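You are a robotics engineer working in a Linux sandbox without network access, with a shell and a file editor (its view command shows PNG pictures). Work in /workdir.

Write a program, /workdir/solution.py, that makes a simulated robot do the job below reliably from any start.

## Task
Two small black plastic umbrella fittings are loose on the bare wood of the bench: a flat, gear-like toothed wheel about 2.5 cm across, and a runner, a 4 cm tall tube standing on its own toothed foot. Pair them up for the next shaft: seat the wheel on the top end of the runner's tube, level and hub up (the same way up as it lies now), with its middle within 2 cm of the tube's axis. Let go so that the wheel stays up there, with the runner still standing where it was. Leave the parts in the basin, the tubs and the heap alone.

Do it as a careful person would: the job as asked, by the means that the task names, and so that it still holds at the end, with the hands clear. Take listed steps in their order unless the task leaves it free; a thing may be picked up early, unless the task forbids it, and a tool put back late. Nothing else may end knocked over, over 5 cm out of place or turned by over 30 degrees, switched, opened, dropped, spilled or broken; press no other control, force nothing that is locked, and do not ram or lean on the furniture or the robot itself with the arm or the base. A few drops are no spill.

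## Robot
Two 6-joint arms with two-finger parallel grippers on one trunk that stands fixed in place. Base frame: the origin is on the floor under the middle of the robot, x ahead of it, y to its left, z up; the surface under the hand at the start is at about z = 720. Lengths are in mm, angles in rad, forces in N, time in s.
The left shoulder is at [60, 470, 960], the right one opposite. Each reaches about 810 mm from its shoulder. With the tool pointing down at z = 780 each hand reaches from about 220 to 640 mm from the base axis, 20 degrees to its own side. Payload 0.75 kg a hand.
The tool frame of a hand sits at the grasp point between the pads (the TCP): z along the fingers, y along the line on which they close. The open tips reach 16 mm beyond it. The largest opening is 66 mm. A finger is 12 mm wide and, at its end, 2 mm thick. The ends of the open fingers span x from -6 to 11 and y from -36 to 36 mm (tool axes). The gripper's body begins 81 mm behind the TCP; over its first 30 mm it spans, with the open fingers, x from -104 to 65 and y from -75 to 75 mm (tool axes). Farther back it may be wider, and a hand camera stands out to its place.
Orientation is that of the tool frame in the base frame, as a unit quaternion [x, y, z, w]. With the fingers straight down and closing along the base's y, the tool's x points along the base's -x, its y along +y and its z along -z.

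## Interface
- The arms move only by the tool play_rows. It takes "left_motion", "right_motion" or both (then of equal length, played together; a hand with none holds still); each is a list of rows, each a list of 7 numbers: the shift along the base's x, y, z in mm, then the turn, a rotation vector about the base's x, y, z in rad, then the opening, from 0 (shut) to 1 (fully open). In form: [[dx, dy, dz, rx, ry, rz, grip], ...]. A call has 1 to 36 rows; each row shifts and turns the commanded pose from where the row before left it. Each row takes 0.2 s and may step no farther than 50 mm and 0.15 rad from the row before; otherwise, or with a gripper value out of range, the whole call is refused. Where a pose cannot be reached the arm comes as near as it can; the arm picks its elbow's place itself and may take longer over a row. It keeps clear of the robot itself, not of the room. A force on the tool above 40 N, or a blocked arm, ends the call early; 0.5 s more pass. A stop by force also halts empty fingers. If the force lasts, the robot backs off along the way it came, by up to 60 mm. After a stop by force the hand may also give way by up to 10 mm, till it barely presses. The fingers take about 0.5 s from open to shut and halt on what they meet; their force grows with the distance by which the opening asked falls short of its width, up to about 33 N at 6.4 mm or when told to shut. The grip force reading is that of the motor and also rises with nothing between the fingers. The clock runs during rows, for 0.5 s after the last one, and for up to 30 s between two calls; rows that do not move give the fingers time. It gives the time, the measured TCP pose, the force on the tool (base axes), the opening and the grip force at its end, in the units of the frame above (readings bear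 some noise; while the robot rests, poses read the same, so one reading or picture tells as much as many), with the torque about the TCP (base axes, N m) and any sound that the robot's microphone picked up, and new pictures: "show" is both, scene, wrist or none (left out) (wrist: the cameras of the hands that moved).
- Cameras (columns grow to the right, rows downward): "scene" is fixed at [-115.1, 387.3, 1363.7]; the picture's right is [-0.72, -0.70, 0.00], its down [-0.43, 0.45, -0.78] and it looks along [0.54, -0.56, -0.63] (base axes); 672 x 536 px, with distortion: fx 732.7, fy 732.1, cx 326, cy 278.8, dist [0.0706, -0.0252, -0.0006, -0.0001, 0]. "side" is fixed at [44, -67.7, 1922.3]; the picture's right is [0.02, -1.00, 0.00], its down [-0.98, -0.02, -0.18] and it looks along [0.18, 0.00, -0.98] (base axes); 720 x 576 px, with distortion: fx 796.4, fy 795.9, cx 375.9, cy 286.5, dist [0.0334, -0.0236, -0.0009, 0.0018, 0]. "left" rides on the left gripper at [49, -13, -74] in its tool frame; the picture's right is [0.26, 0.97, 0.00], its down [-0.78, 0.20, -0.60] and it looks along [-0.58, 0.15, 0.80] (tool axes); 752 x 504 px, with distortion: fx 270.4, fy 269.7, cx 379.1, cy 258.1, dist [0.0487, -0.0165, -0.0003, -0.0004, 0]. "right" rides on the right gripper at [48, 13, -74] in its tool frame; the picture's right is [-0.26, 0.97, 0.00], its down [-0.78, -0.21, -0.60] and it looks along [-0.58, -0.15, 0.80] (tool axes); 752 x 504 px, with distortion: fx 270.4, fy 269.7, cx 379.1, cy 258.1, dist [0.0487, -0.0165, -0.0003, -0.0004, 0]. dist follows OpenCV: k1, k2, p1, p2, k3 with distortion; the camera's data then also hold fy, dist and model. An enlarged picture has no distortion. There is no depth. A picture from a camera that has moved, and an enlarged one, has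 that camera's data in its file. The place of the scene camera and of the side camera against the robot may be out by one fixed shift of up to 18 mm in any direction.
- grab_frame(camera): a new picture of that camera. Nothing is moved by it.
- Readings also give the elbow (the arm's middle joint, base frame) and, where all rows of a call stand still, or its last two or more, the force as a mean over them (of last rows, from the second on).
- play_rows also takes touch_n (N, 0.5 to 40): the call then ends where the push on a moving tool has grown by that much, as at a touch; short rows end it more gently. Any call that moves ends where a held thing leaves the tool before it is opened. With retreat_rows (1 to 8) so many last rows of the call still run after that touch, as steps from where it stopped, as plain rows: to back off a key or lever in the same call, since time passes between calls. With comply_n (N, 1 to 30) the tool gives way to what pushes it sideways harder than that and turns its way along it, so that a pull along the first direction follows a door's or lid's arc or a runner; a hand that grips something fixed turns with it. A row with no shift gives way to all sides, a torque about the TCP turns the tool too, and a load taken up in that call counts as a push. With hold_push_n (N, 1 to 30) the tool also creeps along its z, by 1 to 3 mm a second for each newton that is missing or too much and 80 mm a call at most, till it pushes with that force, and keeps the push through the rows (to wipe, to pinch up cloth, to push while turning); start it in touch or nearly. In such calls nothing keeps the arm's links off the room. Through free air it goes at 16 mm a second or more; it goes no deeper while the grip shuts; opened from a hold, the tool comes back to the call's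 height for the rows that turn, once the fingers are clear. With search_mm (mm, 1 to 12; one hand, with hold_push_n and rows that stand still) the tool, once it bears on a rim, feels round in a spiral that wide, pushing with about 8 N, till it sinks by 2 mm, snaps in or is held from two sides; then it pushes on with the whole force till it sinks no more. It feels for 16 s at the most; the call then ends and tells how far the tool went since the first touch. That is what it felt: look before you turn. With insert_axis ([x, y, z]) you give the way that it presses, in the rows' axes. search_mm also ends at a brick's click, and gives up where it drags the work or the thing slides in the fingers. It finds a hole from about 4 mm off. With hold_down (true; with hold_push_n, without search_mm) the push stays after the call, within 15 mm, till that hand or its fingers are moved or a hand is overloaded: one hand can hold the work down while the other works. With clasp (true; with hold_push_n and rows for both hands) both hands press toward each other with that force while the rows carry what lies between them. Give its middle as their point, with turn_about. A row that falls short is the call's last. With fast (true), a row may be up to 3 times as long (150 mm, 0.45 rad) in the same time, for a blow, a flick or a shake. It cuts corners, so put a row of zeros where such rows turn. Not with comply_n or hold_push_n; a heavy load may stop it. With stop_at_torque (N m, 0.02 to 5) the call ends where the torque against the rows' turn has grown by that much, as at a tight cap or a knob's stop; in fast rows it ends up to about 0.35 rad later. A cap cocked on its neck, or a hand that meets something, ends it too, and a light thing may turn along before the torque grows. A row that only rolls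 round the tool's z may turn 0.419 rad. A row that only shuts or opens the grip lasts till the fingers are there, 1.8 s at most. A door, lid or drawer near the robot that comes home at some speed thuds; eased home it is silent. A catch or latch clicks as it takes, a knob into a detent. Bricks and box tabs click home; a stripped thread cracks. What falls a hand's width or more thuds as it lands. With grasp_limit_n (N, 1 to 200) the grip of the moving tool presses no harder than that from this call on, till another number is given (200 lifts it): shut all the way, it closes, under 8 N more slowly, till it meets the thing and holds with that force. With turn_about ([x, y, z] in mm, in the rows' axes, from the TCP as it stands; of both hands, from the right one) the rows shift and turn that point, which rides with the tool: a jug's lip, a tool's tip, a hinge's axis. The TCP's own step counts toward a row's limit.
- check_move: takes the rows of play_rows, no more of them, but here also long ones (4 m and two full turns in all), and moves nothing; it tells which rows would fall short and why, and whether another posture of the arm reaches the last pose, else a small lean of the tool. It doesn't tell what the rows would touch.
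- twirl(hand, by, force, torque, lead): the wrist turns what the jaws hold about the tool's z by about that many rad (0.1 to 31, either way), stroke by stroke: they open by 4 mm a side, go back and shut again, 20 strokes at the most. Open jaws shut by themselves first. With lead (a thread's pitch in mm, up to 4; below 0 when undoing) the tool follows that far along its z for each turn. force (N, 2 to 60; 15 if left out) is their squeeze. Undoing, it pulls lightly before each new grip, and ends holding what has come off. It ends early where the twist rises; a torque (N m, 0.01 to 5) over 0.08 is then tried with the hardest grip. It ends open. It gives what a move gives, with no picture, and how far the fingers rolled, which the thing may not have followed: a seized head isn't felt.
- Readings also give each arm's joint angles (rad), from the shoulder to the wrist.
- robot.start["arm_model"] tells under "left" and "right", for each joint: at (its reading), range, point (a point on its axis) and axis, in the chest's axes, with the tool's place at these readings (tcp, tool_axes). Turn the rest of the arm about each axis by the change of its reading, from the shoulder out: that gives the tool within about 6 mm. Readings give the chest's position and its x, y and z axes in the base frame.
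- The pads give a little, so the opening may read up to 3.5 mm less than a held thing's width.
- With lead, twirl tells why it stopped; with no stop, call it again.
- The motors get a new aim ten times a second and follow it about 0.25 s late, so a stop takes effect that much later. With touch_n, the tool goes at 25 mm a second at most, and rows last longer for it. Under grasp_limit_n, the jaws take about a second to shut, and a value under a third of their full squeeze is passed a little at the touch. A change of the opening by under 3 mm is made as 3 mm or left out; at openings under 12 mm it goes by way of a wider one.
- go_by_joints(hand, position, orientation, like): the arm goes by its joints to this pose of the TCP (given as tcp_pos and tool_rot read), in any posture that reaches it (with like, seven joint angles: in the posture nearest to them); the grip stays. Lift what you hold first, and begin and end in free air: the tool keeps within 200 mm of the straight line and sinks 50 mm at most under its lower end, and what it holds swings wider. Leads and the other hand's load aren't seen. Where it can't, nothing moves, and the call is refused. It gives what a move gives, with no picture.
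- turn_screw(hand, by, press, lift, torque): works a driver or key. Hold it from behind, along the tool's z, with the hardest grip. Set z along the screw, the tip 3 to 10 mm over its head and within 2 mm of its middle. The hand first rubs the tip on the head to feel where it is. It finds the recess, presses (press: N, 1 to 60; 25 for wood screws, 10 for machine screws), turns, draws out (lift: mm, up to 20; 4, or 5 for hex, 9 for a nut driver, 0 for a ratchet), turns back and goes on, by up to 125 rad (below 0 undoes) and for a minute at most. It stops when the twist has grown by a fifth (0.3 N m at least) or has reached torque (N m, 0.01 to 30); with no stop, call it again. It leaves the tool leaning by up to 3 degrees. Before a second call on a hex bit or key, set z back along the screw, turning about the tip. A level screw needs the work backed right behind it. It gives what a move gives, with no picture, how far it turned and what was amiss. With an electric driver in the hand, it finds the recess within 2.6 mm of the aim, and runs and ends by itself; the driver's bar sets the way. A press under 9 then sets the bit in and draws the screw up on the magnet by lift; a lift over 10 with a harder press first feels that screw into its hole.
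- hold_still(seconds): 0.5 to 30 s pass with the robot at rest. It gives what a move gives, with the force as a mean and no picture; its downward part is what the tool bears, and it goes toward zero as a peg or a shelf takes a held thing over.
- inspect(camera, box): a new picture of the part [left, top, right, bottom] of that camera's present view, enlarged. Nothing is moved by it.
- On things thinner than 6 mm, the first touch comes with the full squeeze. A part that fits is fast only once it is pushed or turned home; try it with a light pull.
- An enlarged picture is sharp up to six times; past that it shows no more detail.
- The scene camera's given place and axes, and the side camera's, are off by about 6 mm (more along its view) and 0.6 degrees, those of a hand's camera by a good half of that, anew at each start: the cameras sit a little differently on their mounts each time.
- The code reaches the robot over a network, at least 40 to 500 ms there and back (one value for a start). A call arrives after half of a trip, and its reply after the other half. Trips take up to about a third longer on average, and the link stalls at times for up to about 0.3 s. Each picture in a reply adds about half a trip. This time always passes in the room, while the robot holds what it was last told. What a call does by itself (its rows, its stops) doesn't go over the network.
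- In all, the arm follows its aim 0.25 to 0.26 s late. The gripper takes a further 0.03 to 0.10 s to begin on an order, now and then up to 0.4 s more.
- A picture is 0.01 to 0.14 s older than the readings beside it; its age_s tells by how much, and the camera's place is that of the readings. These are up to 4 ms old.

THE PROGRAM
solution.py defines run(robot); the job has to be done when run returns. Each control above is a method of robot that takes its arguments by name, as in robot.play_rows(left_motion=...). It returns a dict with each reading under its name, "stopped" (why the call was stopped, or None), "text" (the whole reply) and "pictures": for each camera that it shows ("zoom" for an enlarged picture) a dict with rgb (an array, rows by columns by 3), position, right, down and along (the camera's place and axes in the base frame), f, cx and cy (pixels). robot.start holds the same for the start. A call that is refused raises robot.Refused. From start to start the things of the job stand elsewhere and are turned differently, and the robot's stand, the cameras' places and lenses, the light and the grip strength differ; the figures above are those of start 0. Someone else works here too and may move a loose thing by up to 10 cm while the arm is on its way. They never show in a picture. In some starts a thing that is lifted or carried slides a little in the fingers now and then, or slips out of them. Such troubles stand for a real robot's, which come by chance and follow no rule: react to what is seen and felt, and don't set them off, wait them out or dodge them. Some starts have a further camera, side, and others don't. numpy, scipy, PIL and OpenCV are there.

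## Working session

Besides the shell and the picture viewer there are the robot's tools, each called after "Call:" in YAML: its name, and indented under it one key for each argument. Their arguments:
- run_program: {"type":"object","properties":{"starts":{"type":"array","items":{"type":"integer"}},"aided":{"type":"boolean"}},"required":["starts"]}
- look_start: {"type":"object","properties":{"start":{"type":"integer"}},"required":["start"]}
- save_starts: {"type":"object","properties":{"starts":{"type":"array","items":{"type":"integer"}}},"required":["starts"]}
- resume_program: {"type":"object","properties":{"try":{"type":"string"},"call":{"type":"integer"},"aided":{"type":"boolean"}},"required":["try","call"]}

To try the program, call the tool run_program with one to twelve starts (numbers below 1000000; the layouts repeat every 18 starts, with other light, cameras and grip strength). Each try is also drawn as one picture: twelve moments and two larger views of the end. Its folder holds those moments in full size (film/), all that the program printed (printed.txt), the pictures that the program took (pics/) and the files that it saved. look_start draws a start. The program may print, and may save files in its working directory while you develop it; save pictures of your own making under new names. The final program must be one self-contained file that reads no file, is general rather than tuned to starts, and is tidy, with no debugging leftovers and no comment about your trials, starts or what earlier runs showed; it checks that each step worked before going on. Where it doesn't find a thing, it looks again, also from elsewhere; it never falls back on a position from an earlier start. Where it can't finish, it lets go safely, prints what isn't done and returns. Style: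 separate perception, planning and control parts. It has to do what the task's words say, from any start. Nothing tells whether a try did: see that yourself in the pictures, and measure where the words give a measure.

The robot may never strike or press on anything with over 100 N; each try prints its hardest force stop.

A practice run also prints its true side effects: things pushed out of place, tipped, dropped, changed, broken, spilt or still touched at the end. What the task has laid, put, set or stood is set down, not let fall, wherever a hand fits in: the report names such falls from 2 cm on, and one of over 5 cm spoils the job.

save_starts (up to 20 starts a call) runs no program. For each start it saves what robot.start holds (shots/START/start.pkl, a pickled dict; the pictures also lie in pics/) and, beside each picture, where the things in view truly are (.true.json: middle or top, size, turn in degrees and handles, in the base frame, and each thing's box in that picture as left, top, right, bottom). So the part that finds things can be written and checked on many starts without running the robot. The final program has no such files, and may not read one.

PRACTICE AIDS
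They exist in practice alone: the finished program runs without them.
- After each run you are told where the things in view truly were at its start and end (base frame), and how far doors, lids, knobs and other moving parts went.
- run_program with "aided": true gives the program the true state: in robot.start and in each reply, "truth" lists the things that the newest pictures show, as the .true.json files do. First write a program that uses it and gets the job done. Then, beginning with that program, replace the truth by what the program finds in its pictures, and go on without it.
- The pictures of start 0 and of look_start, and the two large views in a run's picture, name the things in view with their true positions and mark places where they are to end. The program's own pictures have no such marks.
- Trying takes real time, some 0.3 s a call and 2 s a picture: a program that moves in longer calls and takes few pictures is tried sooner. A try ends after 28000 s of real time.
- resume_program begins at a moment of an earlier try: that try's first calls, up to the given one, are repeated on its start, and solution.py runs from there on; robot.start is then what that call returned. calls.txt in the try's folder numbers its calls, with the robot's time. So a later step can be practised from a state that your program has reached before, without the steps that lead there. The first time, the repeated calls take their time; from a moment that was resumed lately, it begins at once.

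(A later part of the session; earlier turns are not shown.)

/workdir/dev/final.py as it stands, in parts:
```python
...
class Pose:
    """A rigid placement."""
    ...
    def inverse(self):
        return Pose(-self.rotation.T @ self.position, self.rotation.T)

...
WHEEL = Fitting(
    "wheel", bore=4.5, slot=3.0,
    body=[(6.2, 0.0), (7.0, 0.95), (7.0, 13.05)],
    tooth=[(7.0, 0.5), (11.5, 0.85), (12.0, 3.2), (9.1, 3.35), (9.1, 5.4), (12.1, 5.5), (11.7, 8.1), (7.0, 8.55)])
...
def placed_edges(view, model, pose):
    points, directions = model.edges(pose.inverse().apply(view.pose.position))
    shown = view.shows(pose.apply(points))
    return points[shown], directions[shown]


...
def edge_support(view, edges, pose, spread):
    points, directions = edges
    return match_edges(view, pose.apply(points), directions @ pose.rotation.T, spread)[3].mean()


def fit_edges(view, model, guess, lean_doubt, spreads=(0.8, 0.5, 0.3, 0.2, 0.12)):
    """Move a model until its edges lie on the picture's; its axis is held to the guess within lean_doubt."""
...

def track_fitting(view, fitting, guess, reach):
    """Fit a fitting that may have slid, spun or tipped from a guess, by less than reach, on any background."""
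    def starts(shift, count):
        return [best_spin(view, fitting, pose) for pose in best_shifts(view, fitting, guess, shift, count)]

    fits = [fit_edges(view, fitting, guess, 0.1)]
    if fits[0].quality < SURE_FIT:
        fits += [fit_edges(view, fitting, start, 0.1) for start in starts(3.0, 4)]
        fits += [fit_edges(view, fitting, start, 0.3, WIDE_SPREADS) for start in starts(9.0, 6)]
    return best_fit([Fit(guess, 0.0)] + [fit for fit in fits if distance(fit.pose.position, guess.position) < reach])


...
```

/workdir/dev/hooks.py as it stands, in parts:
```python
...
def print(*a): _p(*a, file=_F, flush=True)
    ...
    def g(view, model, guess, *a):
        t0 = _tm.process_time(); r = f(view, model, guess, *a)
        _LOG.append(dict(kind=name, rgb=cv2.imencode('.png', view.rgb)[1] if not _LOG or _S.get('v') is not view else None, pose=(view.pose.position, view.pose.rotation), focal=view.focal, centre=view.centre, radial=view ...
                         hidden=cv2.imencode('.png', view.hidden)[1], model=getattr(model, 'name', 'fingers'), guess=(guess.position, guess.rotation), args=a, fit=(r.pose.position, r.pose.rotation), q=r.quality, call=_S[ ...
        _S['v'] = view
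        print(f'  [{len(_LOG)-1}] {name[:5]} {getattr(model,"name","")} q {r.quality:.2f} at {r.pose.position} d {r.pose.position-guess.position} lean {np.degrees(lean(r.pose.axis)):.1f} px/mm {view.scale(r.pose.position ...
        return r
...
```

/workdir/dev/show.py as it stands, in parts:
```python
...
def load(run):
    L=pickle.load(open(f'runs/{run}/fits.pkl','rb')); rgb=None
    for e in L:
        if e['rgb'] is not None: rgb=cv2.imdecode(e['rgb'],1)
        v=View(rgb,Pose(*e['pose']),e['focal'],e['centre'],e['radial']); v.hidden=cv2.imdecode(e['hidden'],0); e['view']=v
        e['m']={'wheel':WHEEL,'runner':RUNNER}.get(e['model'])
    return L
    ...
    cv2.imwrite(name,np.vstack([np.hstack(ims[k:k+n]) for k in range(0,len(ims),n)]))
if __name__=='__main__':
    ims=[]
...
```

Call:
run_program:
  starts: [5,7,15,3]
  aided: true

```text
start 5: the program ran to its end; ended at 206 s after 152 calls; force stops 0; side effects: none; picture: runs/025_start5/film.png
truly, at the start (base frame, mm): fallen notch middle [434.0, 4.0, 726.0], turned -102.0 degrees; upright runner in the heap middle [392.0, -170.0, 742.0], turned 122.0 degrees; umbrella rib middle [575.0, 84.0, 721.0], turned -90.0 degrees; umbrella rib middle [593.0, 80.0, 721.0], turned -90.0 degrees; umbrella rib middle [609.0, 76.0, 721.0], turned -90.0 degrees; stretcher middle [578.0, -61.0, 721.0], turned to 0.0 degrees (shut 0.0, open 165.0); umbrella rib middle [627.0, 84.0, 721.0], turned -90.0 degrees; stretcher middle [596.0, -65.0, 721.0], turned to 0.0 degrees (shut 0.0, open 165.0); umbrella rib middle [643.0, 80.0, 721.0], turned -90.0 degrees; stretcher middle [612.0, -69.0, 721.0], turned to 0.0 degrees (shut 0.0, open 165.0); umbrella rib middle [661.0, 76.0, 721.0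], turned -90.0 degrees; stretcher middle [630.0, -61.0, 721.0], turned to 0.0 degrees (shut 0.0, open 165.0); umbrella rib middle [677.0, 84.0, 721.0], turned -90.0 degrees; stretcher middle [646.0, -65.0, 721.0], turned to 0.0 degrees (shut 0.0, open 165.0); handle of the blue end nippers middle [604.0, -493.0, 725.0], turned to 15.0 degrees (shut 0.0, open 15.0); umbrella rib middle [695.0, 80.0, 721.0], turned -90.0 degrees
truly, at the end (base frame, mm): fallen notch middle [393.0, -170.0, 770.0], turned -170.0 degrees; upright runner in the heap middle [392.0, -170.0, 742.0], turned 123.0 degrees; spare end of the tie wire of the set middle [356.0, 402.0, 721.0], turned -175.0 degrees; spare end of the tie wire of the set middle [339.0, 400.0, 721.0], turned to -0.0 degrees (shut -130.0, open 130.0); spare end of the tie wire of the set middle [323.0, 399.0, 721.0], turned to -0.0 degrees (shut -130.0, open 130.0); handle of the blue end nippers middle [604.0, -493.0, 725.0], turned to 15.0 degrees (shut 0.0, open 15.0); threaded umbrella rib middle [358.0, 669.0, 722.0], turned 95.0 degrees; threaded umbrella rib middle [353.0, 669.0, 722.0], turned 95.0 degrees; threaded umbrella rib middle [363.0, 670.0, 722.0], turned 95.0 degrees; threaded umbrella rib middle [367.0, 670.0, 722.0], turned 95.0 degrees; threaded umbrella rib middle [372.0, 671.0, 722.0], turned 95.0 degrees; threaded umbrella rib middle [377.0, 671.0, 722.0], turned 95.0 degrees; threaded umbrella rib middle [382.0, 672.0, 722.0], turned 95.0 degrees; threaded umbrella rib middle [387.0, 672.0, 722.0], turned 95.0 degrees; blue end nippers middle [622.0, -500.0, 725.0], turned -118.0 degrees; umbrella handle middle [737.0, 341.0, 732.0], turned -177.0 degrees
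truly, parts that move: stretcher turns from 0 (shut) to 165 (open) degrees: 0 at the start, 0 to 0 on the way, 0 at the end; stretcher turns from 0 (shut) to 165 (open) degrees: 0 at the start, 0 to 0 on the way, 0 at the end; stretcher turns from 0 (shut) to 165 (open) degrees: 0 at the start, 0 to 0 on the way, 0 at the end; stretcher turns from 0 (shut) to 165 (open) degrees: 0 at the start, 0 to 0 on the way, 0 at the end; stretcher turns from 0 (shut) to 165 (open) degrees: 0 at the start, 0 to 0 on the way, 0 at the end; handle of the blue end nippers turns from 0 (shut) to 15 (open) degrees: 15 at the start, 15 to 15 on the way, 15 at the end; spare end of the tie wire of the set turns from -130 (shut) to 130 (open) degrees: -0 at the start, -0 to -0 on the way, -0 at the end; spare end of the tie wire of the set turns from -130 (shut) to 130 (open) degrees: -0 at the start, -0 to -0 on the way, -0 at the end
  -42.1 733.1] lean 180 lt -130 [ 393.8 -167.6  720. ] clutter 0
lay right tilt 40 cost 26.6 swivel -42 [ 410.1 -330.4  731.6] lean 90
plan right tilt 42 cost 0.4 swivel -46 [ 410.3 -338.9  731.6] lean 90 lt -48 [ 393.8 -167.5  720. ] clutter 0
lay right tilt 31 cost 2.8 swivel -60 [ 441.7 -240.9  722.9] lean 17
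plan right tilt 12 cost 0.6 swivel -60 [ 434.7 -242.9  716.5] lean 0 lt 12 [ 393.8 -167.5  720. ] clutter 0
 seated? True [0.5 0.1 0.2] 0.5 deg q 0.54 (flip 0.39) 0.52
 seated? True [-0.1  0.  -0.9] 0.1 deg q 0.59 (flip 0.45) 0.50
The wheel is seated on the runner.
calls 152 time 206.4

start 7: the program ran to its end; ended at 88 s after 65 calls; force stops 0; side effects: none; picture: runs/025_start7/film.png
truly, at the start (base frame, mm): fallen notch middle [338.0, 82.0, 726.0], turned -60.0 degrees; upright runner in the heap middle [411.0, -251.0, 742.0], turned -64.0 degrees; umbrella rib middle [475.0, 33.0, 721.0], turned -90.0 degrees; umbrella rib middle [493.0, 29.0, 721.0], turned -90.0 degrees; umbrella rib middle [509.0, 25.0, 721.0], turned -90.0 degrees; umbrella rib middle [527.0, 33.0, 721.0], turned -90.0 degrees; umbrella rib middle [543.0, 29.0, 721.0], turned -90.0 degrees; white tub middle [700.0, -360.0, 753.0], turned -90.0 degrees; handle of the blue end nippers middle [504.0, -543.0, 725.0], turned to 15.0 degrees (shut 0.0, open 15.0); umbrella rib middle [561.0, 25.0, 721.0], turned -90.0 degrees; stretcher middle [512.0, -119.0, 721.0], turned to 0.0 degrees (shut 0.0, open 165.0); green tub middle [670.0, -490.0, 753.0], turned -90.0 degrees; stretcher middle [478.0, -111.0, 721.0], turned to 0.0 degrees (shut 0.0, open 165.0); blue end nippers middle [522.0, -550.0, 725.0], turned -118.0 degrees; stretcher middle [496.0, -115.0, 721.0], turned to 0.0 degrees (shut 0.0, open 165.0); umbrella rib middle [577.0, 33.0, 721.0], turned -90.0 degrees
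truly, at the end (base frame, mm): fallen notch middle [410.0, -252.0, 770.0], turned -88.0 degrees; upright runner in the heap middle [411.0, -251.0, 742.0], turned -64.0 degrees; spare end of the tie wire of the set middle [256.0, 352.0, 721.0], turned -175.0 degrees; spare end of the long tie wire middle [475.0, -296.0, 720.0], turned to -0.0 degrees (shut -130.0, open 130.0); spare end of the tie wire of the set middle [239.0, 350.0, 721.0], turned to -0.0 degrees (shut -130.0, open 130.0); spare end of the long tie wire middle [475.0, -279.0, 720.0], turned to 0.0 degrees (shut -130.0, open 130.0); handle of the blue end nippers middle [504.0, -543.0, 725.0], turned to 15.0 degrees (shut 0.0, open 15.0); spare end of the long tie wire middle [495.0, -279.0, 720.0], turned to 0.0 degrees (shut -130.0, open 130.0); spare end of the tie wire of the set middle [223.0, 349.0, 721.0], turned to -0.0 degrees (shut -130.0, open 130.0); blue end nippers middle [522.0, -550.0, 725.0], turned -118.0 degrees; threaded umbrella rib middle [287.0, 622.0, 722.0], turned 95.0 degrees; threaded umbrella rib middle [282.0, 621.0, 722.0], turned 95.0 degrees; threaded umbrella rib middle [277.0, 621.0, 722.0], turned 95.0 degrees; threaded umbrella rib middle [273.0, 621.0, 722.0], turned 95.0 degrees; threaded umbrella rib middle [268.0, 620.0, 722.0], turned 95.0 degrees; threaded umbrella rib middle [263.0, 620.0, 722.0], turned 95.0 degrees
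truly, parts that move: handle of the blue end nippers turns from 0 (shut) to 15 (open) degrees: 15 at the start, 15 to 15 on the way, 15 at the end; stretcher turns from 0 (shut) to 165 (open) degrees: 0 at the start, 0 to 0 on the way, 0 at the end; stretcher turns from 0 (shut) to 165 (open) degrees: 0 at the start, 0 to 0 on the way, 0 at the end; stretcher turns from 0 (shut) to 165 (open) degrees: 0 at the start, 0 to 0 on the way, 0 at the end; stretcher turns from 0 (shut) to 165 (open) degrees: 0 at the start, 0 to 0 on the way, 0 at the end; stretcher turns from 0 (shut) to 165 (open) degrees: 0 at the start, 0 to 0 on the way, 0 at the end; spare end of the tie wire of the set turns from -130 (shut) to 130 (open) degrees: -0 at the start, -0 to -0 on the way, -0 at the end; spare end of the tie wire of the set turns from -130 (shut) to 130 (open) degrees: -0 at the start, -0 to -0 on the way, -0 at the end
plan right tilt 24 cost 0.7 swivel -0 [335.1  80.6 720. ] lean 0 lt 24 [ 413.3 -253.4  720. ] clutter 0
DROP at [ 378.7 -107.6  812.4] lean 31
plan right tilt 6 cost 0.2 swivel 15 [ 354.6 -148.   714.7] lean 0 lt 6 [ 413.3 -253.4  720. ] clutter 0
 seated? True [-0.6 -0.6  0.7] 1.1 deg q 0.56 (flip 0.38) 0.50
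 seated? True [ 1.1  0.7 -3.4] 0.5 deg q 0.56 (flip 0.43) 0.49
The wheel is seated on the runner.
calls 65 time 87.4

start 15: the program ran to its end; ended at 92 s after 69 calls; force stops 0; side effects: fallen notch0 was dropped, not set down; picture: runs/025_start15/film.png
truly, at the start (base frame, mm): fallen notch middle [304.0, -101.0, 726.0], turned 64.0 degrees; upright runner in the heap middle [338.0, -154.0, 742.0], turned 139.0 degrees; spare end of the long tie wire middle [477.0, -411.0, 720.0], turned -89.0 degrees; spare end of the long tie wire middle [475.0, -314.0, 720.0], turned 91.0 degrees; spare end of the long tie wire middle [475.0, -296.0, 720.0], turned to -0.0 degrees (shut -130.0, open 130.0); spare end of the long tie wire middle [475.0, -279.0, 720.0], turned to 0.0 degrees (shut -130.0, open 130.0); umbrella rib middle [475.0, 33.0, 721.0], turned -90.0 degrees; handle of the blue end nippers middle [504.0, -543.0, 725.0], turned to 15.0 degrees (shut 0.0, open 15.0); umbrella rib middle [493.0, 29.0, 721.0], turned -90.0 degrees; stretcher middle [478.0, -111.0, 721.0], turned to 0.0 degrees (shut 0.0, open 165.0); blue end nippers middle [522.0, -550.0, 725.0], turned -118.0 degrees; umbrella rib middle [509.0, 25.0, 721.0], turned -90.0 degrees; stretcher middle [496.0, -115.0, 721.0], turned to 0.0 degrees (shut 0.0, open 165.0); umbrella rib middle [527.0, 33.0, 721.0], turned -90.0 degrees; stretcher middle [512.0, -119.0, 721.0], turned to 0.0 degrees (shut 0.0, open 165.0); green tub middle [670.0, -490.0, 753.0], turned -90.0 degrees
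truly, at the end (base frame, mm): fallen notch middle [338.0, -153.0, 770.0], turned 64.0 degrees; upright runner in the heap middle [338.0, -154.0, 742.0], turned 139.0 degrees; spare end of the tie wire of the set middle [256.0, 352.0, 721.0], turned -175.0 degrees; handle of the blue end nippers middle [504.0, -543.0, 725.0], turned to 15.0 degrees (shut 0.0, open 15.0); blue end nippers middle [522.0, -550.0, 725.0], turned -118.0 degrees; threaded umbrella rib middle [287.0, 622.0, 722.0], turned 95.0 degrees; threaded umbrella rib middle [282.0, 621.0, 722.0], turned 95.0 degrees; threaded umbrella rib middle [277.0, 621.0, 722.0], turned 95.0 degrees; threaded umbrella rib middle [273.0, 621.0, 722.0], turned 95.0 degrees; threaded umbrella rib middle [268.0, 620.0, 722.0], turned 95.0 degrees; threaded umbrella rib middle [263.0, 620.0, 722.0], turned 95.0 degrees; threaded umbrella rib middle [258.0, 619.0, 722.0], turned 95.0 degrees; threaded umbrella rib middle [253.0, 619.0, 722.0], turned 95.0 degrees; green tub middle [670.0, -490.0, 753.0], turned -90.0 degrees; umbrella handle middle [637.0, 290.0, 732.0], turned -177.0 degrees; white tub middle [700.0, -360.0, 753.0], turned -90.0 degrees
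truly, parts that move: spare end of the long tie wire turns from -130 (shut) to 130 (open) degrees: -0 at the start, -0 to -0 on the way, -0 at the end; spare end of the long tie wire turns from -130 (shut) to 130 (open) degrees: 0 at the start, 0 to 0 on the way, 0 at the end; handle of the blue end nippers turns from 0 (shut) to 15 (open) degrees: 15 at the start, 15 to 15 on the way, 15 at the end; stretcher turns from 0 (shut) to 165 (open) degrees: 0 at the start, 0 to 0 on the way, 0 at the end; stretcher turns from 0 (shut) to 165 (open) degrees: 0 at the start, 0 to 0 on the way, 0 at the end; stretcher turns from 0 (shut) to 165 (open) degrees: 0 at the start, 0 to 0 on the way, 0 at the end; stretcher turns from 0 (shut) to 165 (open) degrees: 0 at the start, 0 to 0 on the way, 0 at the end; stretcher turns from 0 (shut) to 165 (open) degrees: 0 at the start, 0 to 0 on the way, 0 at the end
plan right tilt 6 cost 0.6 swivel 30 [286.3 -89.  720. ] lean 0 lt 6 [ 319.6 -142.1  720. ] clutter 0
DROP at [ 309.1 -107.4  836.9] lean 30
plan right tilt 6 cost 2.3 swivel -15 [ 300.1 -189.7  716.7] lean 0 lt 6 [ 337.6 -152.7  718. ] clutter 0
 seated? True [-0.1  1.   0.5] 0.4 deg q 0.58 (flip 0.41) 0.52
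 seated? True [-0.6  1.6 -0. ] 0.4 deg q 0.52 (flip 0.33) 0.45
The wheel is seated on the runner.
calls 69 time 92.0

start 3: the program ran to its end; ended at 295 s after 188 calls; force stops 0; side effects: fallen notch0 tipped; picture: runs/025_start3/film.png
truly, at the start (base frame, mm): fallen notch middle [344.0, 147.0, 726.0], turned 114.0 degrees; upright runner in the heap middle [501.0, 2.0, 742.0], turned 28.0 degrees; stretcher middle [528.0, -61.0, 721.0], turned to 0.0 degrees (shut 0.0, open 165.0); spare end of the tie wire of the set middle [306.0, 402.0, 721.0], turned -175.0 degrees; spare end of the tie wire of the set middle [289.0, 400.0, 721.0], turned to -0.0 degrees (shut -130.0, open 130.0); stretcher middle [546.0, -65.0, 721.0], turned to 0.0 degrees (shut 0.0, open 165.0); spare end of the tie wire of the set middle [273.0, 399.0, 721.0], turned to -0.0 degrees (shut -130.0, open 130.0); stretcher middle [562.0, -69.0, 721.0], turned to 0.0 degrees (shut 0.0, open 165.0); stretcher middle [580.0, -61.0, 721.0], turned to 0.0 degrees (shut 0.0, open 165.0); stretcher middle [596.0, -65.0, 721.0], turned to 0.0 degrees (shut 0.0, open 165.0); umbrella rib middle [525.0, 83.0, 721.0], turned -90.0 degrees; stretcher middle [614.0, -69.0, 721.0], turned to 0.0 degrees (shut 0.0, open 165.0); umbrella rib middle [543.0, 79.0, 721.0], turned -90.0 degrees; stretcher middle [630.0, -61.0, 721.0], turned to 0.0 degrees (shut 0.0, open 165.0); umbrella rib middle [559.0, 75.0, 721.0], turned -90.0 degrees; umbrella rib middle [577.0, 83.0, 721.0], turned -90.0 degrees
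truly, at the end (base frame, mm): fallen notch middle [570.0, -93.0, 728.0], turned 91.0 degrees; upright runner in the heap middle [500.0, 3.0, 742.0], turned 28.0 degrees; handle of the blue end nippers middle [554.0, -493.0, 725.0], turned to 15.0 degrees (shut 0.0, open 15.0); blue end nippers middle [572.0, -500.0, 725.0], turned -118.0 degrees; threaded umbrella rib middle [337.0, 672.0, 722.0], turned 95.0 degrees; threaded umbrella rib middle [332.0, 671.0, 722.0], turned 95.0 degrees; threaded umbrella rib middle [327.0, 671.0, 722.0], turned 95.0 degrees; threaded umbrella rib middle [323.0, 671.0, 722.0], turned 95.0 degrees; threaded umbrella rib middle [318.0, 670.0, 722.0], turned 95.0 degrees; threaded umbrella rib middle [313.0, 670.0, 722.0], turned 95.0 degrees; threaded umbrella rib middle [308.0, 669.0, 722.0], turned 95.0 degrees; threaded umbrella rib middle [303.0, 669.0, 722.0], turned 95.0 degrees; umbrella handle middle [687.0, 340.0, 732.0], turned -177.0 degrees; green tub middle [720.0, -440.0, 753.0], turned -90.0 degrees; yellow tub middle [720.0, -570.0, 753.0], turned -90.0 degrees; umbrella rib middle [525.0, 83.0, 721.0], turned -90.0 degrees
truly, parts that move: stretcher turns from 0 (shut) to 165 (open) degrees: 0 at the start, 0 to 0 on the way, 0 at the end; spare end of the tie wire of the set turns from -130 (shut) to 130 (open) degrees: -0 at the start, -0 to -0 on the way, -0 at the end; stretcher turns from 0 (shut) to 165 (open) degrees: 0 at the start, 0 to 0 on the way, 0 at the end; spare end of the tie wire of the set turns from -130 (shut) to 130 (open) degrees: -0 at the start, -0 to -0 on the way, -0 at the end; stretcher turns from 0 (shut) to 165 (open) degrees: 0 at the start, 0 to 0 on the way, -0 at the end;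 stretcher turns from 0 (shut) to 165 (open) degrees: 0 at the start, 0 to 0 on the way, 0 at the end; stretcher turns from 0 (shut) to 165 (open) degrees: 0 at the start, 0 to 0 on the way, 0 at the end; stretcher turns from 0 (shut) to 165 (open) degrees: 0 at the start, 0 to 0 on the way, 0 at the end
st 1.9 swivel -30 [363.4 154.5 733.1] lean 180 lt -130 [495.2  -8.3 723.6] clutter 0
lay left tilt 40 cost 29.3 swivel -60 [323.3 108.1 731.6] lean 90
plan left tilt 40 cost 3.4 swivel 118 [317.7 110.5 728.2] lean 90 lt 50 [495.2  -8.3 723.6] clutter 0
 seated? False [-0.1 -7.   5.7] 3.9 deg q 0.34 (flip 0.32) 0.52
 seated? False [  -8.3   85.9 -103.2] 3.0 deg q 0.20 (flip 0.18) 0.31
 seated? False [ 12.  -59.2 -99.3] 2.1 deg q 0.20 (flip 0.20) 0.23
Trying again: the wheel didn't stay on the runner.
Not done: the wheel isn't seated on the runner, as the wheel wasn't found.
calls 188 time 294.9
```

```bash
cd /workdir; n=$(grep -n "lt 50" runs/025_start3/log.txt | head -1 | cut -d: -f1); sed -n "$((n+14)),$((n+75))p" runs/025_start3/log.txt | sed 's/ | j .*//' | cut -c1-170; grep -c SHORT runs/025*/log.txt; grep "^joints" runs/025*/log.txt
```

```text
  [34] find_ wheel q 0.43 at [375.8 134.5 733.6] d [ 0.2 -0.1  0.5] lean 179.9 px/mm 12.1 0.2s
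  [35] fit_e wheel q 0.30 at [376.  134.  724.5] d [ 0.2 -0.5 -0. ] lean 0.6 px/mm 11.9 0.1s
  [36] fit_e runner q 0.29 at [376.7 133.  733.3] d [ 0.9 -1.5 -0.3] lean 179.3 px/mm 11.9 0.1s
 move [ 0.5  0.8 -4.9] [-0.   0.  -0.2] -> miss [-0.1 -0.6 -1. ] [-0.1 -0.1  0.2]
  [37] fit_e wheel q 0.43 at [376.  134.9 733.6] d [ 0.2  0.4 -0.1] lean 179.9 px/mm 12.4 0.1s
  [38] find_ wheel q 0.43 at [376.  134.9 733.6] d [ 0.2  0.4 -0.1] lean 179.9 px/mm 12.4 0.2s
  [39] fit_e wheel q 0.29 at [376.1 134.6 724.5] d [ 0.1 -0.3 -0. ] lean 0.8 px/mm 12.2 0.1s
  [40] fit_e runner q 0.32 at [377.  133.  733.3] d [ 1.1 -1.9 -0.3] lean 179.4 px/mm 12.1 0.1s
 grip call 44 t 60.4 [(23.1, 19.4), (66.1, 0.1)]
   TRUTH fallen notch ([377.0, 139.0, 727.0], 180)
  [41] track wheel q 0.45 at [376.3 135.2 733.8] d [-0.5  0.1  0.2] lean 179.8 px/mm 12.4 1.5s
  grip [-0.1  0.   6.9] axis [44.   0.3 36.7] w 23.1
   TRUTH fallen notch ([377.0, 138.0, 727.0], 180)
lay left tilt 40 cost 29.3 swivel -60 [323.3 108.1 731.6] lean 90
   TRUTH fallen notch ([382.0, 135.0, 799.0], 179)
 move [ 0.   0.  64.5] [ 0.  0. -0.] -> miss [ 5.  -4.2  6.9] [-0.4 -0.7 -0.2]
   TRUTH fallen notch ([309.0, 88.0, 823.0], 91)
 sweep left to [309.5  77.9 806.9] n 29 miss [-2.1  2.2 21.7] [0.7 0.4 0.4]
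   TRUTH fallen notch ([319.0, 114.0, 756.0], 90)
 move [ 12.7  21.2 -61.7] [-0.7 -0.4 -0.4] -> miss [-1.4  4.8 -5.1] [1.6 1.6 0.6]
   TRUTH fallen notch ([321.0, 114.0, 742.0], 91)
 move [  2.8  -1.9 -12.9] [-1.6 -1.6 -0.6] -> miss [-0.9  2.  -0.9] [0.7 0.2 0.3]
   TRUTH fallen notch ([321.0, 115.0, 740.0], 90)
   TRUTH fallen notch ([320.0, 115.0, 738.0], 91)
   TRUTH fallen notch ([320.0, 116.0, 734.0], 90)
   TRUTH fallen notch ([320.0, 116.0, 732.0], 90)
 grip call 59 t 84.4 [(36.0, 0.1), (66.1, 0.1)]
 move [ 0.  0. 64.] [-0. -0. -0.] -> miss [-1.8  1.3  0.3] [ 0.9  0.6 -0.1]
  [42] find_ runner q 0.23 at [322.9 124.3 682.1] d [  1.5   4.7 -37.9] lean 3.8 px/mm 4.3 0.3s
  [43] find_ wheel q 0.22 at [325.3 123.5 680.4] d [  4.    3.9 -39.6] lean 7.4 px/mm 4.3 0.2s
  [44] _ff wheel q 0.39 at [319.5 114.5 728.4] d [-1.8 -5.1  8.4] lean 86.5 px/mm 5.6 2.7s
  [45] fit_e wheel q 0.30 at [323.2 122.3 730.5] d [-0.1 -0.4  1.5] lean 93.8 px/mm 5.6 0.1s
  [46] fit_e wheel q 0.30 at [323.2 122.3 730.5] d [-0.1 -0.4  1.5] lean 93.8 px/mm 5.6 0.1s
  [47] fit_e runner q 0.26 at [320.  115.2 719.8] d [ 0.5  0.7 -8.6] lean 85.7 px/mm 5.3 0.1s
plan left tilt 40 cost 3.4 swivel 118 [317.7 110.5 728.2] lean 90 lt 50 [495.2  -8.3 723.6] clutter 0
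 sweep left to [335.3 149.3 804.6] n 37 miss [-3.  -0.2 12.7] [ 1.3  1.6 -0.5]
 grip call 65 t 101.6 [(36.0, 0.0), (66.1, 0.0)]
  [48] fit_e wheel q 0.13 at [306.8 103.  690. ] d [-10.9  -7.5 -38.2] lean 92.5 px/mm 7.4 0.1s
  [49] find_ wheel q 0.42 at [309.8 107.3 732. ] d [-7.9 -3.2  3.8] lean 94.3 px/mm 9.2 0.2s
  [50] fit_e wheel q 0.24 at [312.9 114.3 728.7] d [-0.8 -1.1 -2.6] lean 84.0 px/mm 9.1 0.1s
  [51] fit_e runner q 0.23 at [310.4 107.8 736.9] d [0.7 0.5 4.9] lean 94.4 px/mm 9.5 0.1s
 move [ -6.5  -7.3 -29.4] [-5.2  0.2  0.5] -> miss [-0.7  1.6 -1.3] [ 0.6 -0.1  0.5]
  [52] fit_e wheel q 0.42 at [313.4 111.3 729.3] d [ 0.9 -1.9  0.7] lean 90.2 px/mm 11.1 0.2s
  [53] find_ wheel q 0.42 at [313.4 111.3 729.3] d [ 0.9 -1.9  0.7] lean 90.2 px/mm 11.1 0.2s
  [54] fit_e wheel q 0.24 at [317.3 119.4 729.6] d [-0.  -0.   0.3] lean 90.4 px/mm 11.1 0.1s
  [55] fit_e runner q 0.23 at [313.9 111.5 733.6] d [0.5 0.2 4.2] lean 90.2 px/mm 11.4 0.1s
 move [ -5.7 -19.6 -29.6] [-0.8  0.2 -0.5] -> miss [-0.9  0.9  0.8] [ 0.2 -0.4  0.3]
  [56] fit_e wheel q 0.43 at [315.  111.1 729.9] d [ 1.5 -0.4  0.7] lean 90.3 px/mm 12.2 0.1s
  [57] find_ wheel q 0.43 at [315.  111.1 729.9] d [ 1.5 -0.4  0.7] lean 90.3 px/mm 12.2 0.2s
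  [58] fit_e wheel q 0.25 at [318.5 118.7 728.3] d [-0.4 -0.6 -1.6] lean 88.4 px/mm 12.1 0.1s
  [59] fit_e runner q 0.24 at [314.3 109.6 723.6] d [-0.7 -1.5 -6.3] lean 90.7 px/mm 11.6 0.1s
 move [  2.4  -1.1 -12.5] [-0.5  0.5 -0.3] -> miss [-0.1  0.1  1. ] [ 0.4 -0.2 -0. ]
  [60] fit_e wheel q 0.44 at [314.8 111.  729.8] d [-0.3 -0.2 -0. ] lean 89.9 px/mm 12.1 0.1s
  [61] find_ wheel q 0.44 at [314.8 111.  729.8] d [-0.3 -0.2 -0. ] lean 89.9 px/mm 12.1 0.2s
  [62] fit_e wheel q 0.25 at [318.3 118.7 728.6] d [-0.4 -0.5 -1.3] lean 89.0 px/mm 12.0 0.1s
  [63] fit_e runner q 0.28 at [314.8 110.7 731.5] d [-0.  -0.3  1.7] lean 89.6 px/mm 12.3 0.1s
 move [-0.2 -0.3 -7. ] [-0.4  0.1  0. ] -> miss [ 0.7 -0.3 -0.1] [ 0.2  0.1 -0.1]
  [64] fit_e wheel q 0.45 at [315.  111.1 730.1] d [0.3 0.1 0.2] lean 89.9 px/mm 12.1 0.1s
  [65] find_ wheel q 0.31 at [315.  111.1 730.2] d [0.2 0.1 0.4] lean 90.3 px/mm 12.1 0.3s
  [66] fit_e wheel q 0.23 at [318.4 118.6 728.4] d [-0.5 -0.7 -1.6] lean 88.3 px/mm 12.0 0.1s
  [67] fit_e runner q 0.28 at [315.1 110.8 732.1] d [ 0.  -0.3  2.1] lean 89.9 px/mm 12.4 0.1s
 move [-0.4  0.4 -2.4] [-0.2 -0.1  0.1] -> miss [-1.8  1.3 -1.4] [0.2 0.2 0.2]
runs/025_start15/log.txt:0
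runs/025_start3/log.txt:0
runs/025_start5/log.txt:0
runs/025_start7/log.txt:0
```

```bash
cd /workdir; n=$(grep -n "lt 50" runs/025_start3/log.txt | tail -1 | cut -d: -f1); sed -n "$((n+36)),$((n+100))p" runs/025_start3/log.txt | sed 's/ | j .*//' | cut -c1-150
```

```text
  [75] fit_e runner q 0.28 at [315.  110.4 731.6] d [-0.1 -0.4  1.5] lean 89.7 px/mm 12.2 0.1s
 move [ 0.4 -0.3 -7.9] [-0.1 -0.1 -0.4] -> miss [ 0.5 -1.1  0.3] [0.2 0.1 0.2]
  [76] fit_e wheel q 0.45 at [315.1 111.1 730.1] d [0.  0.3 0. ] lean 90.0 px/mm 12.1 0.2s
 grip call 81 t 119.8 [(23.1, 19.8), (66.1, 0.0)]
   TRUTH fallen notch ([321.0, 116.0, 733.0], 90)
  [77] track wheel q 0.48 at [316.3 110.2 731.2] d [ 1.1 -0.1  1.6] lean 90.2 px/mm 12.3 0.1s
  grip [ 6.   0.1 12. ] axis [-44.   -0.6 -36.7] w 23.1
   TRUTH fallen notch ([321.0, 115.0, 799.0], 90)
 move [ 0.   0.  63.7] [0. 0. 0.] -> miss [-0.2 -0.6  1.3] [-0.   0.   0.1]
   TRUTH fallen notch ([492.0, -12.0, 822.0], 3)
 sweep left to [490.   -6.6 803.8] n 29 miss [-0.1 -3.2 23.6] [0.5 0.6 0.1]
  [78] track wheel q 0.38 at [492.  -10.6 814.8] d [-2.9  0.8 -0.2] lean 4.2 px/mm 12.6 1.7s
  grip [ 8.1 -0.   9.9] axis [-46.1   0.2 -34. ] w 23.1
   TRUTH fallen notch ([491.0, -12.0, 821.0], 3)
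  [79] fit_e runner q 0.18 at [513.3  -6.3 710.5] d [ 18.1   1.9 -13.1] lean 0.9 px/mm 5.1 0.1s
  [80] find_ runner q 0.23 at [486.1   5.3 733.9] d [-9.1 13.5 10.3] lean 3.2 px/mm 6.9 0.2s
  [81] find_ runner q 0.54 at [507.    8.4 720.2] d [11.8 16.7 -3.4] lean 3.8 px/mm 2.9 0.4s
  [82] fit_e wheel q 0.39 at [511.4   8.3 716.6] d [ 4.5 -0.1 -3.6] lean 2.9 px/mm 2.8 0.1s
   TRUTH fallen notch ([504.0, 7.0, 779.0], 2)
 move [ 15.4  12.3 -30.5] [ 2.8 -3.4 -0.1] -> miss [ -2.5   6.4 -12.5] [ 1.9  1.4 -0.2]
  [83] track wheel q 0.37 at [505.7   8.3 771.9] d [ 0.2 -0.   0.1] lean 2.7 px/mm 12.2 1.6s
  grip [ 8.  0. 10.] axis [-46.2  -0.1 -33.8] w 23.1
   TRUTH fallen notch ([505.0, 7.0, 779.0], 2)
  [84] fit_e runner q 0.46 at [505.6   2.2 720.2] d [-2.7  0.7  0.7] lean 0.4 px/mm 6.7 0.2s
   TRUTH fallen notch ([504.0, 10.0, 778.0], 3)
 move [0.  0.  5.8] [-0.  0.  0.] -> miss [-0.7  2.6 -7. ] [ 1.1  0.8 -0. ]
  [85] track wheel q 0.37 at [503.3  11.3 770.8] d [-1.5  0.3  0.1] lean 4.1 px/mm 12.6 1.4s
  grip [ 8.8 -0.2  8.8] axis [-46.6   0.7 -33.4] w 23.1
  [86] fit_e runner q 0.47 at [505.2   1.8 719.3] d [-0.1 -0.  -1. ] lean 0.1 px/mm 6.5 0.2s
   TRUTH fallen notch ([504.0, 11.0, 784.0], 3)
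 move [0.  0.  9.2] [ 0.  0. -0.] -> miss [ 0.2  1.4 -2.2] [ 0.6  0.4 -0.1]
  [87] track wheel q 0.39 at [506.8  12.  777.4] d [ 3.4 -0.9 -0.4] lean 4.2 px/mm 11.9 1.6s
  grip [ 6.8  0.1 11.7] axis [-45.9  -0.1 -34.3] w 23.1
   TRUTH fallen notch ([504.0, 11.0, 785.0], 3)
  [88] fit_e runner q 0.48 at [505.2   1.9 719.6] d [0.1 0.1 0.4] lean 0.0 px/mm 6.4 0.2s
   TRUTH fallen notch ([503.0, 4.0, 787.0], 3)
 move [-2.1 -9.3  2.8] [-3.4 -2.4 -0.2] -> miss [ 1.3  2.4 -0.5] [0.4 0.1 0.3]
  [89] track wheel q 0.37 at [502.1   5.5 780.3] d [-4.5  1.1  0.3] lean 1.9 px/mm 12.9 1.6s
  grip [ 9.4 -0.3  7.9] axis [-46.8   0.8 -33.1] w 23.1
   TRUTH fallen notch ([503.0, 4.0, 786.0], 3)
  [90] fit_e runner q 0.48 at [506.3   1.4 721. ] d [ 1.  -0.6  1.4] lean 0.3 px/mm 6.3 0.1s
   TRUTH fallen notch ([509.0, 0.0, 785.0], 4)
 move [ 3.9 -3.8 -3.6] [-0.2 -1.8 -0.1] -> miss [ 1.9 -0.4  1.7] [ 0.1  0.  -0.1]
  [91] track wheel q 0.38 at [507.    1.7 778.4] d [-1.2  0.3  0. ] lean 0.3 px/mm 12.6 1.6s
  grip [10.1 -0.4  6.9] axis [-46.9   0.9 -32.9] w 23.1
   TRUTH fallen notch ([509.0, -1.0, 785.0], 5)
  [92] fit_e runner q 0.48 at [505.8   2.7 719.9] d [-0.5  1.  -1.1] lean 0.1 px/mm 6.5 0.2s
   TRUTH fallen notch ([507.0, 2.0, 774.0], 5)
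 move [ -1.4   1.  -11. ] [-0.1 -0.3 -0. ] -> miss [-1.   1.3 -0.1] [ 0.2  0.3 -0.2]
  [93] track wheel q 0.37 at [508.    3.2 767.2] d [ 3.3 -0.7 -0.1] lean 1.2 px/mm 11.9 1.6s
  grip [ 8.2 -0.   9.7] axis [-46.3   0.  -33.7] w 23.1
   TRUTH fallen notch ([506.0, 2.0, 773.0], 4)
  [94] fit_e runner q 0.43 at [505.9   1.7 721.6] d [ 0.1 -0.9  1.7] lean 0.0 px/mm 6.6 0.2s
  [95] find_ runner q 0.43 at [505.9   1.7 721.6] d [ 0.1 -0.9  1.7] lean 0.0 px/mm 6.6 0.3s
  [96] fit_e wheel q 0.33 at [510.1   0.8 719.8] d [ 4.2 -1.  -1.8] lean 0.6 px/mm 6.3 0.1s
   TRUTH fallen notch ([504.0, 0.0, 771.0], 4)
 move [-1.9 -1.4 -2.4] [-0.7  1.   0. ] -> miss [-0.4 -0.9 -0.6] [ 0.1 -0.2 -0.4]
  [97] track wheel q 0.38 at [507.1   0.4 764.1] d [ 1.6 -0.4 -0.1] lean 1.0 px/mm 12.1 1.5s
  grip [ 7.3  0.1 11.1] axis [-46.   -0.5 -34.2] w 23.1
  [98] fit_e runner q 0.41 at [505.9   1.7 720.4] d [ 0.  -0.  -1.2] lean 0.2 px/mm 6.7 0.2s
  [99] find_ runner q 0.41 at [505.9   1.7 720.4] d [ 0.  -0.  -1.2] lean 0.2 px/mm 6.7 0.3s
  [100] fit_e wheel q 0.33 at [509.9   0.9 718.8] d [ 4.  -0.8 -1.6] lean 0.7 px/mm 6.4 0.1s
 grip call 109 t 159.9 [(36.0, 0.1), (66.1, 0.0)]
   TRUTH fallen notch ([570.0, -96.0, 730.0], 154)
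   TRUTH upright runner ([500.0, 3.0, 742.0], 0)
```

```bash
cd /workdir; python3 dev/show.py 025_start3 77 78 89 93 97 98
```

```text
(no output)
```

View /workdir/dev/a.png

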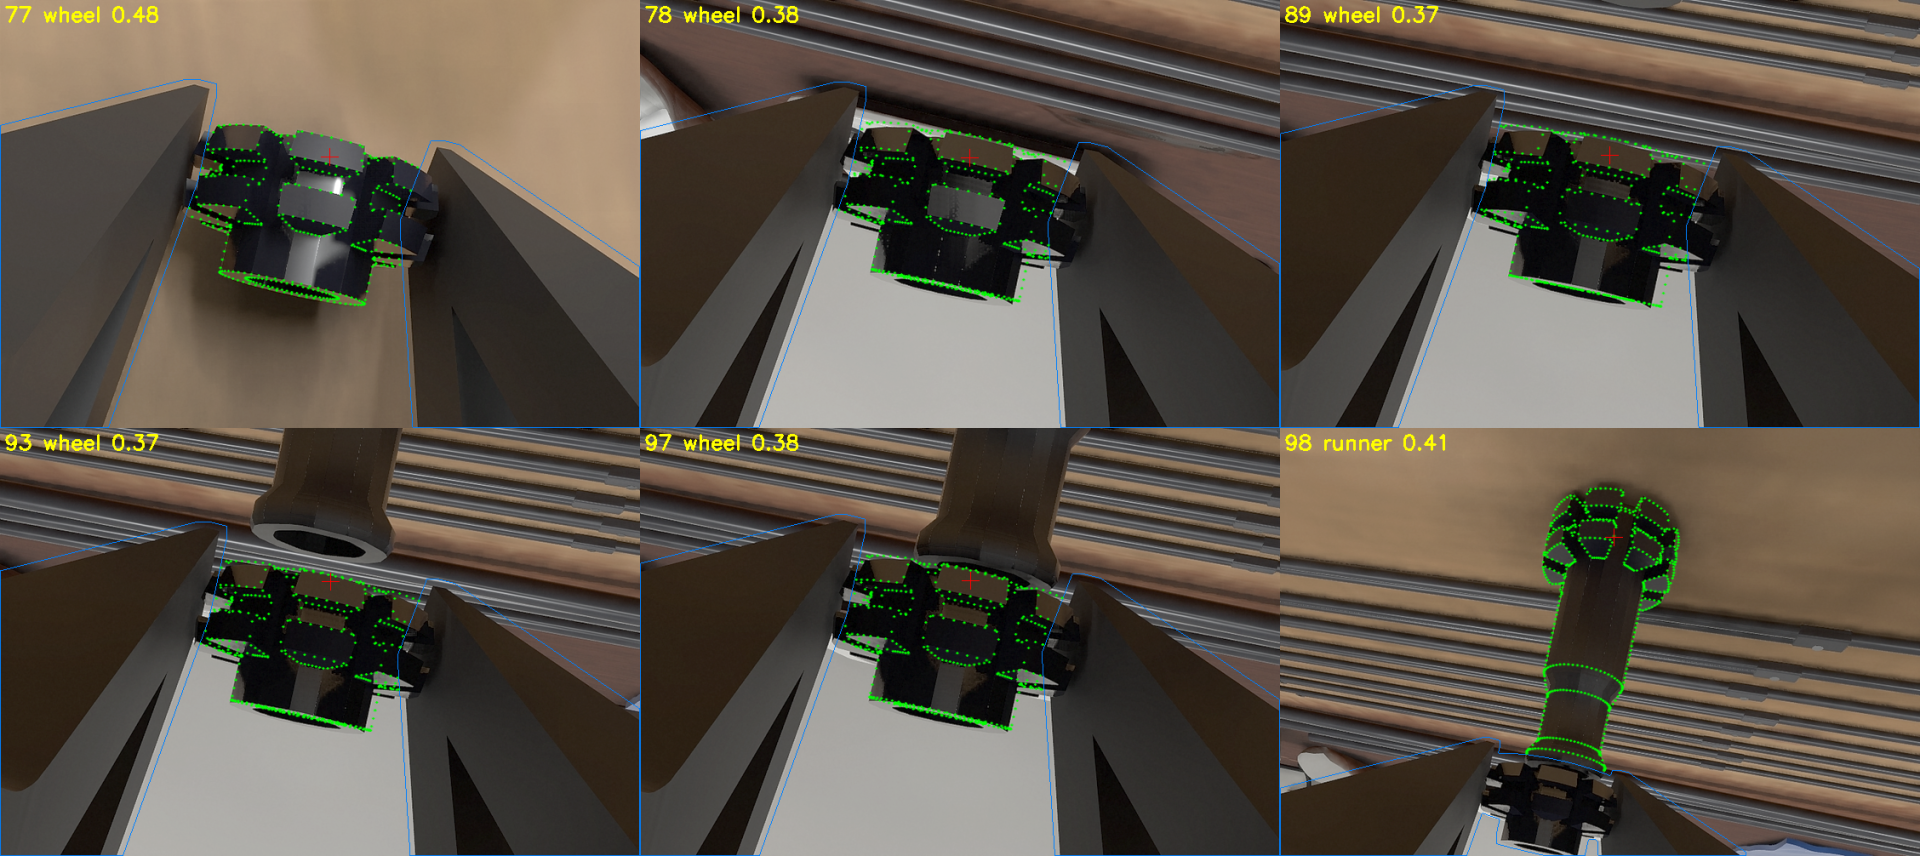

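```bash
cd /workdir; grep -h "^plan" runs/01[36]_*/log.txt runs/02[01]_*/log.txt | awk '{print $4}' | sort -n | uniq -c | tr '\n' ';'; echo; grep -h "^plan" runs/02[01]_*/log.txt | awk '$4>=30' | cut -c1-140; cat > dev/t_trk3.py <<'EOF'
import sys,time,glob; sys.argv=['x']
exec(open('dev/show.py').read().split("if __name__")[0])
L=load('025_start3'); e=L[77]; rel=e['view'].pose.inverse()@Pose(*e['fit'])
for i in (78,83,85,87,89,91,93,97):
    v=L[i]['view']; g=v.pose@rel; out=[]
    for sp in ((0.12,),(0.2,0.12),(0.3,0.2,0.12)):
        f=fit_edges(v,WHEEL,g,0.1,sp); out.append('%.2f %s'%(f.quality,(f.pose.position-g.position)@v.pose.rotation))
    print(i,'%.2f'%edge_support(v,placed_edges(v,WHEEL,g),g,0.12),out,'taken %.2f'%L[i]['q'],(L[i]['fit'][0]-g.position)@v.pose.rotation)
Q=[]
for r in sorted(glob.glob('runs/02[01]_start*')):
    LL=pickle.load(open(r+'/fits.pkl','rb')); q=[];d=[]
    for e in LL:
        if e['kind']=='track_fitting' and np.linalg.norm(e['guess'][0]-e['pose'][0])<108 and len(e['args'])==0: q.append(e['q']); d.append(np.linalg.norm(e['fit'][0]-e['guess'][0]))
    print(r[5:],'q',np.round(np.array(q)*100).astype(int),'d',np.array(d))
EOF
python3 dev/t_trk3.py
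```

```text
      2 6;     21 18;      7 24;     13 30;      1 36;
plan right tilt 30 cost 2.6 swivel 15 [421.2  73.9 720. ] lean 0 lt 30 [ 495.6 -183.   720. ] clutter 0
plan left tilt 30 cost 0.3 swivel 45 [491.1 130.6 720. ] lean 0 lt 30 [ 361.4 -113.2  720. ] clutter 45
plan right tilt 30 cost 1.1 swivel 60 [261.5  39.  720. ] lean 0 lt 30 [ 386. -156.  720.] clutter 0
plan right tilt 30 cost 2.0 swivel 75 [243.3  26.9 720. ] lean 0 lt 30 [365.2 -81.2 720. ] clutter 10
plan left tilt 30 cost 0.6 swivel -60 [360.2 142.2 720. ] lean 0 lt 30 [521.   -5.2 720. ] clutter 0
plan left tilt 30 cost 0.8 swivel 60 [349.  213.8 720. ] lean 0 lt 30 [491.9 -10.2 718.1] clutter 0
plan left tilt 30 cost 0.9 swivel -30 [484.8  24.5 720. ] lean 0 lt 30 [451.  -73.2 720. ] clutter 0
plan right tilt 30 cost 3.2 swivel -0 [482.5  34.8 716. ] lean 0 lt 30 [ 393.5 -176.7  720. ] clutter 0
78 0.45 ['0.46 [-0.  -0.1  0.4]', '0.46 [ 0.  -0.1  0.5]', '0.46 [ 0.  -0.1  0.5]'] taken 0.38 [ 0.5 -0.4 -2.9]
83 0.43 ['0.44 [ 0.  -0.   0.3]', '0.44 [ 0.  -0.   0.3]', '0.44 [ 0.  -0.   0.3]'] taken 0.37 [ 0.5 -0.3 -2.8]
85 0.43 ['0.44 [ 0.  -0.   0.1]', '0.44 [ 0.  -0.   0.1]', '0.44 [ 0.  -0.   0.1]'] taken 0.37 [ 0.5 -0.3 -4.3]
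87 0.44 ['0.45 [ 0.  -0.   0.2]', '0.45 [ 0.  -0.1  0.2]', '0.45 [ 0.  -0.1  0.2]'] taken 0.39 [ 0.2 -0.5 -0.7]
89 0.43 ['0.44 [ 0.  -0.   0.2]', '0.44 [ 0.  -0.1  0.2]', '0.44 [ 0.  -0.1  0.2]'] taken 0.37 [ 0.5 -0.2 -5.3]
91 0.43 ['0.44 [ 0.  -0.   0.1]', '0.44 [ 0.  -0.1  0.1]', '0.44 [ 0.  -0.1  0. ]'] taken 0.38 [ 0.6 -0.2 -6.6]
93 0.44 ['0.44 [-0.  -0.1  0.2]', '0.44 [-0.  -0.1  0.2]', '0.44 [ 0.  -0.1  0.2]'] taken 0.37 [ 0.5 -0.3 -3.1]
97 0.43 ['0.44 [ 0.  -0.   0.2]', '0.44 [ 0.  -0.   0.3]', '0.44 [ 0.  -0.   0.3]'] taken 0.38 [ 0.4 -0.4 -1.5]
020_start48 q [51 53 53 52 52 52] d [1.  3.  0.  0.1 0.1 0. ]
020_start49 q [50 52 52 51 50] d [0.3 5.  0.1 0.1 0.1]
020_start50 q [52 54 55 54 54] d [0.9 0.1 0.  1.3 0. ]
020_start51 q [56 58 56 55 57 57 55 56] d [0.5 0.1 0.  0.1 0.1 0.  0.  0.1]
020_start52 q [54 53 52 52 53 52] d [1.  0.2 0.1 0.  0.  0. ]
020_start53 q [52 55 57 56 55] d [0.4 2.2 0.  0.1 0.1]
020_start54 q [48 54 54 53 53] d [0.5 0.4 0.  0.1 0.1]
020_start55 q [56 56 54 54 55] d [1.  0.1 0.1 2.3 0.1]
020_start56 q [51 52 53 52 52 51 51 51] d [0.4 0.2 0.  0.1 0.  0.  0.  0. ]
021_start57 q [56 53 53 50 52 52] d [0.7 0.2 0.1 0.  0.  0. ]
021_start58 q [52 53 53 52 53 53] d [0.6 0.1 0.1 0.  0.1 0. ]
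021_start59 q [52 52 56 56 55 55] d [1.8 1.  0.1 0.  0.1 0. ]
021_start60 q [55 55 54 52 54] d [2.  0.1 0.  0.  0. ]
021_start61 q [52 53 53 52 52 51 52] d [0.5 0.2 0.1 0.1 0.  0.1 0. ]
021_start62 q [52 50 50 48 49 49 49] d [2.2 0.3 0.1 0.1 0.1 0.1 0.2]
021_start63 q [55 55 56 55 56] d [1.4 0.1 0.  0.1 0.1]
021_start64 q [57 57 55 55 55] d [0.4 0.1 0.1 0.  0. ]
021_start65 q [53 57 57 55 56 55 56 57 56 56] d [0.8 0.3 0.1 0.1 0.  0.  0.1 0.1 0.2 0. ]
```

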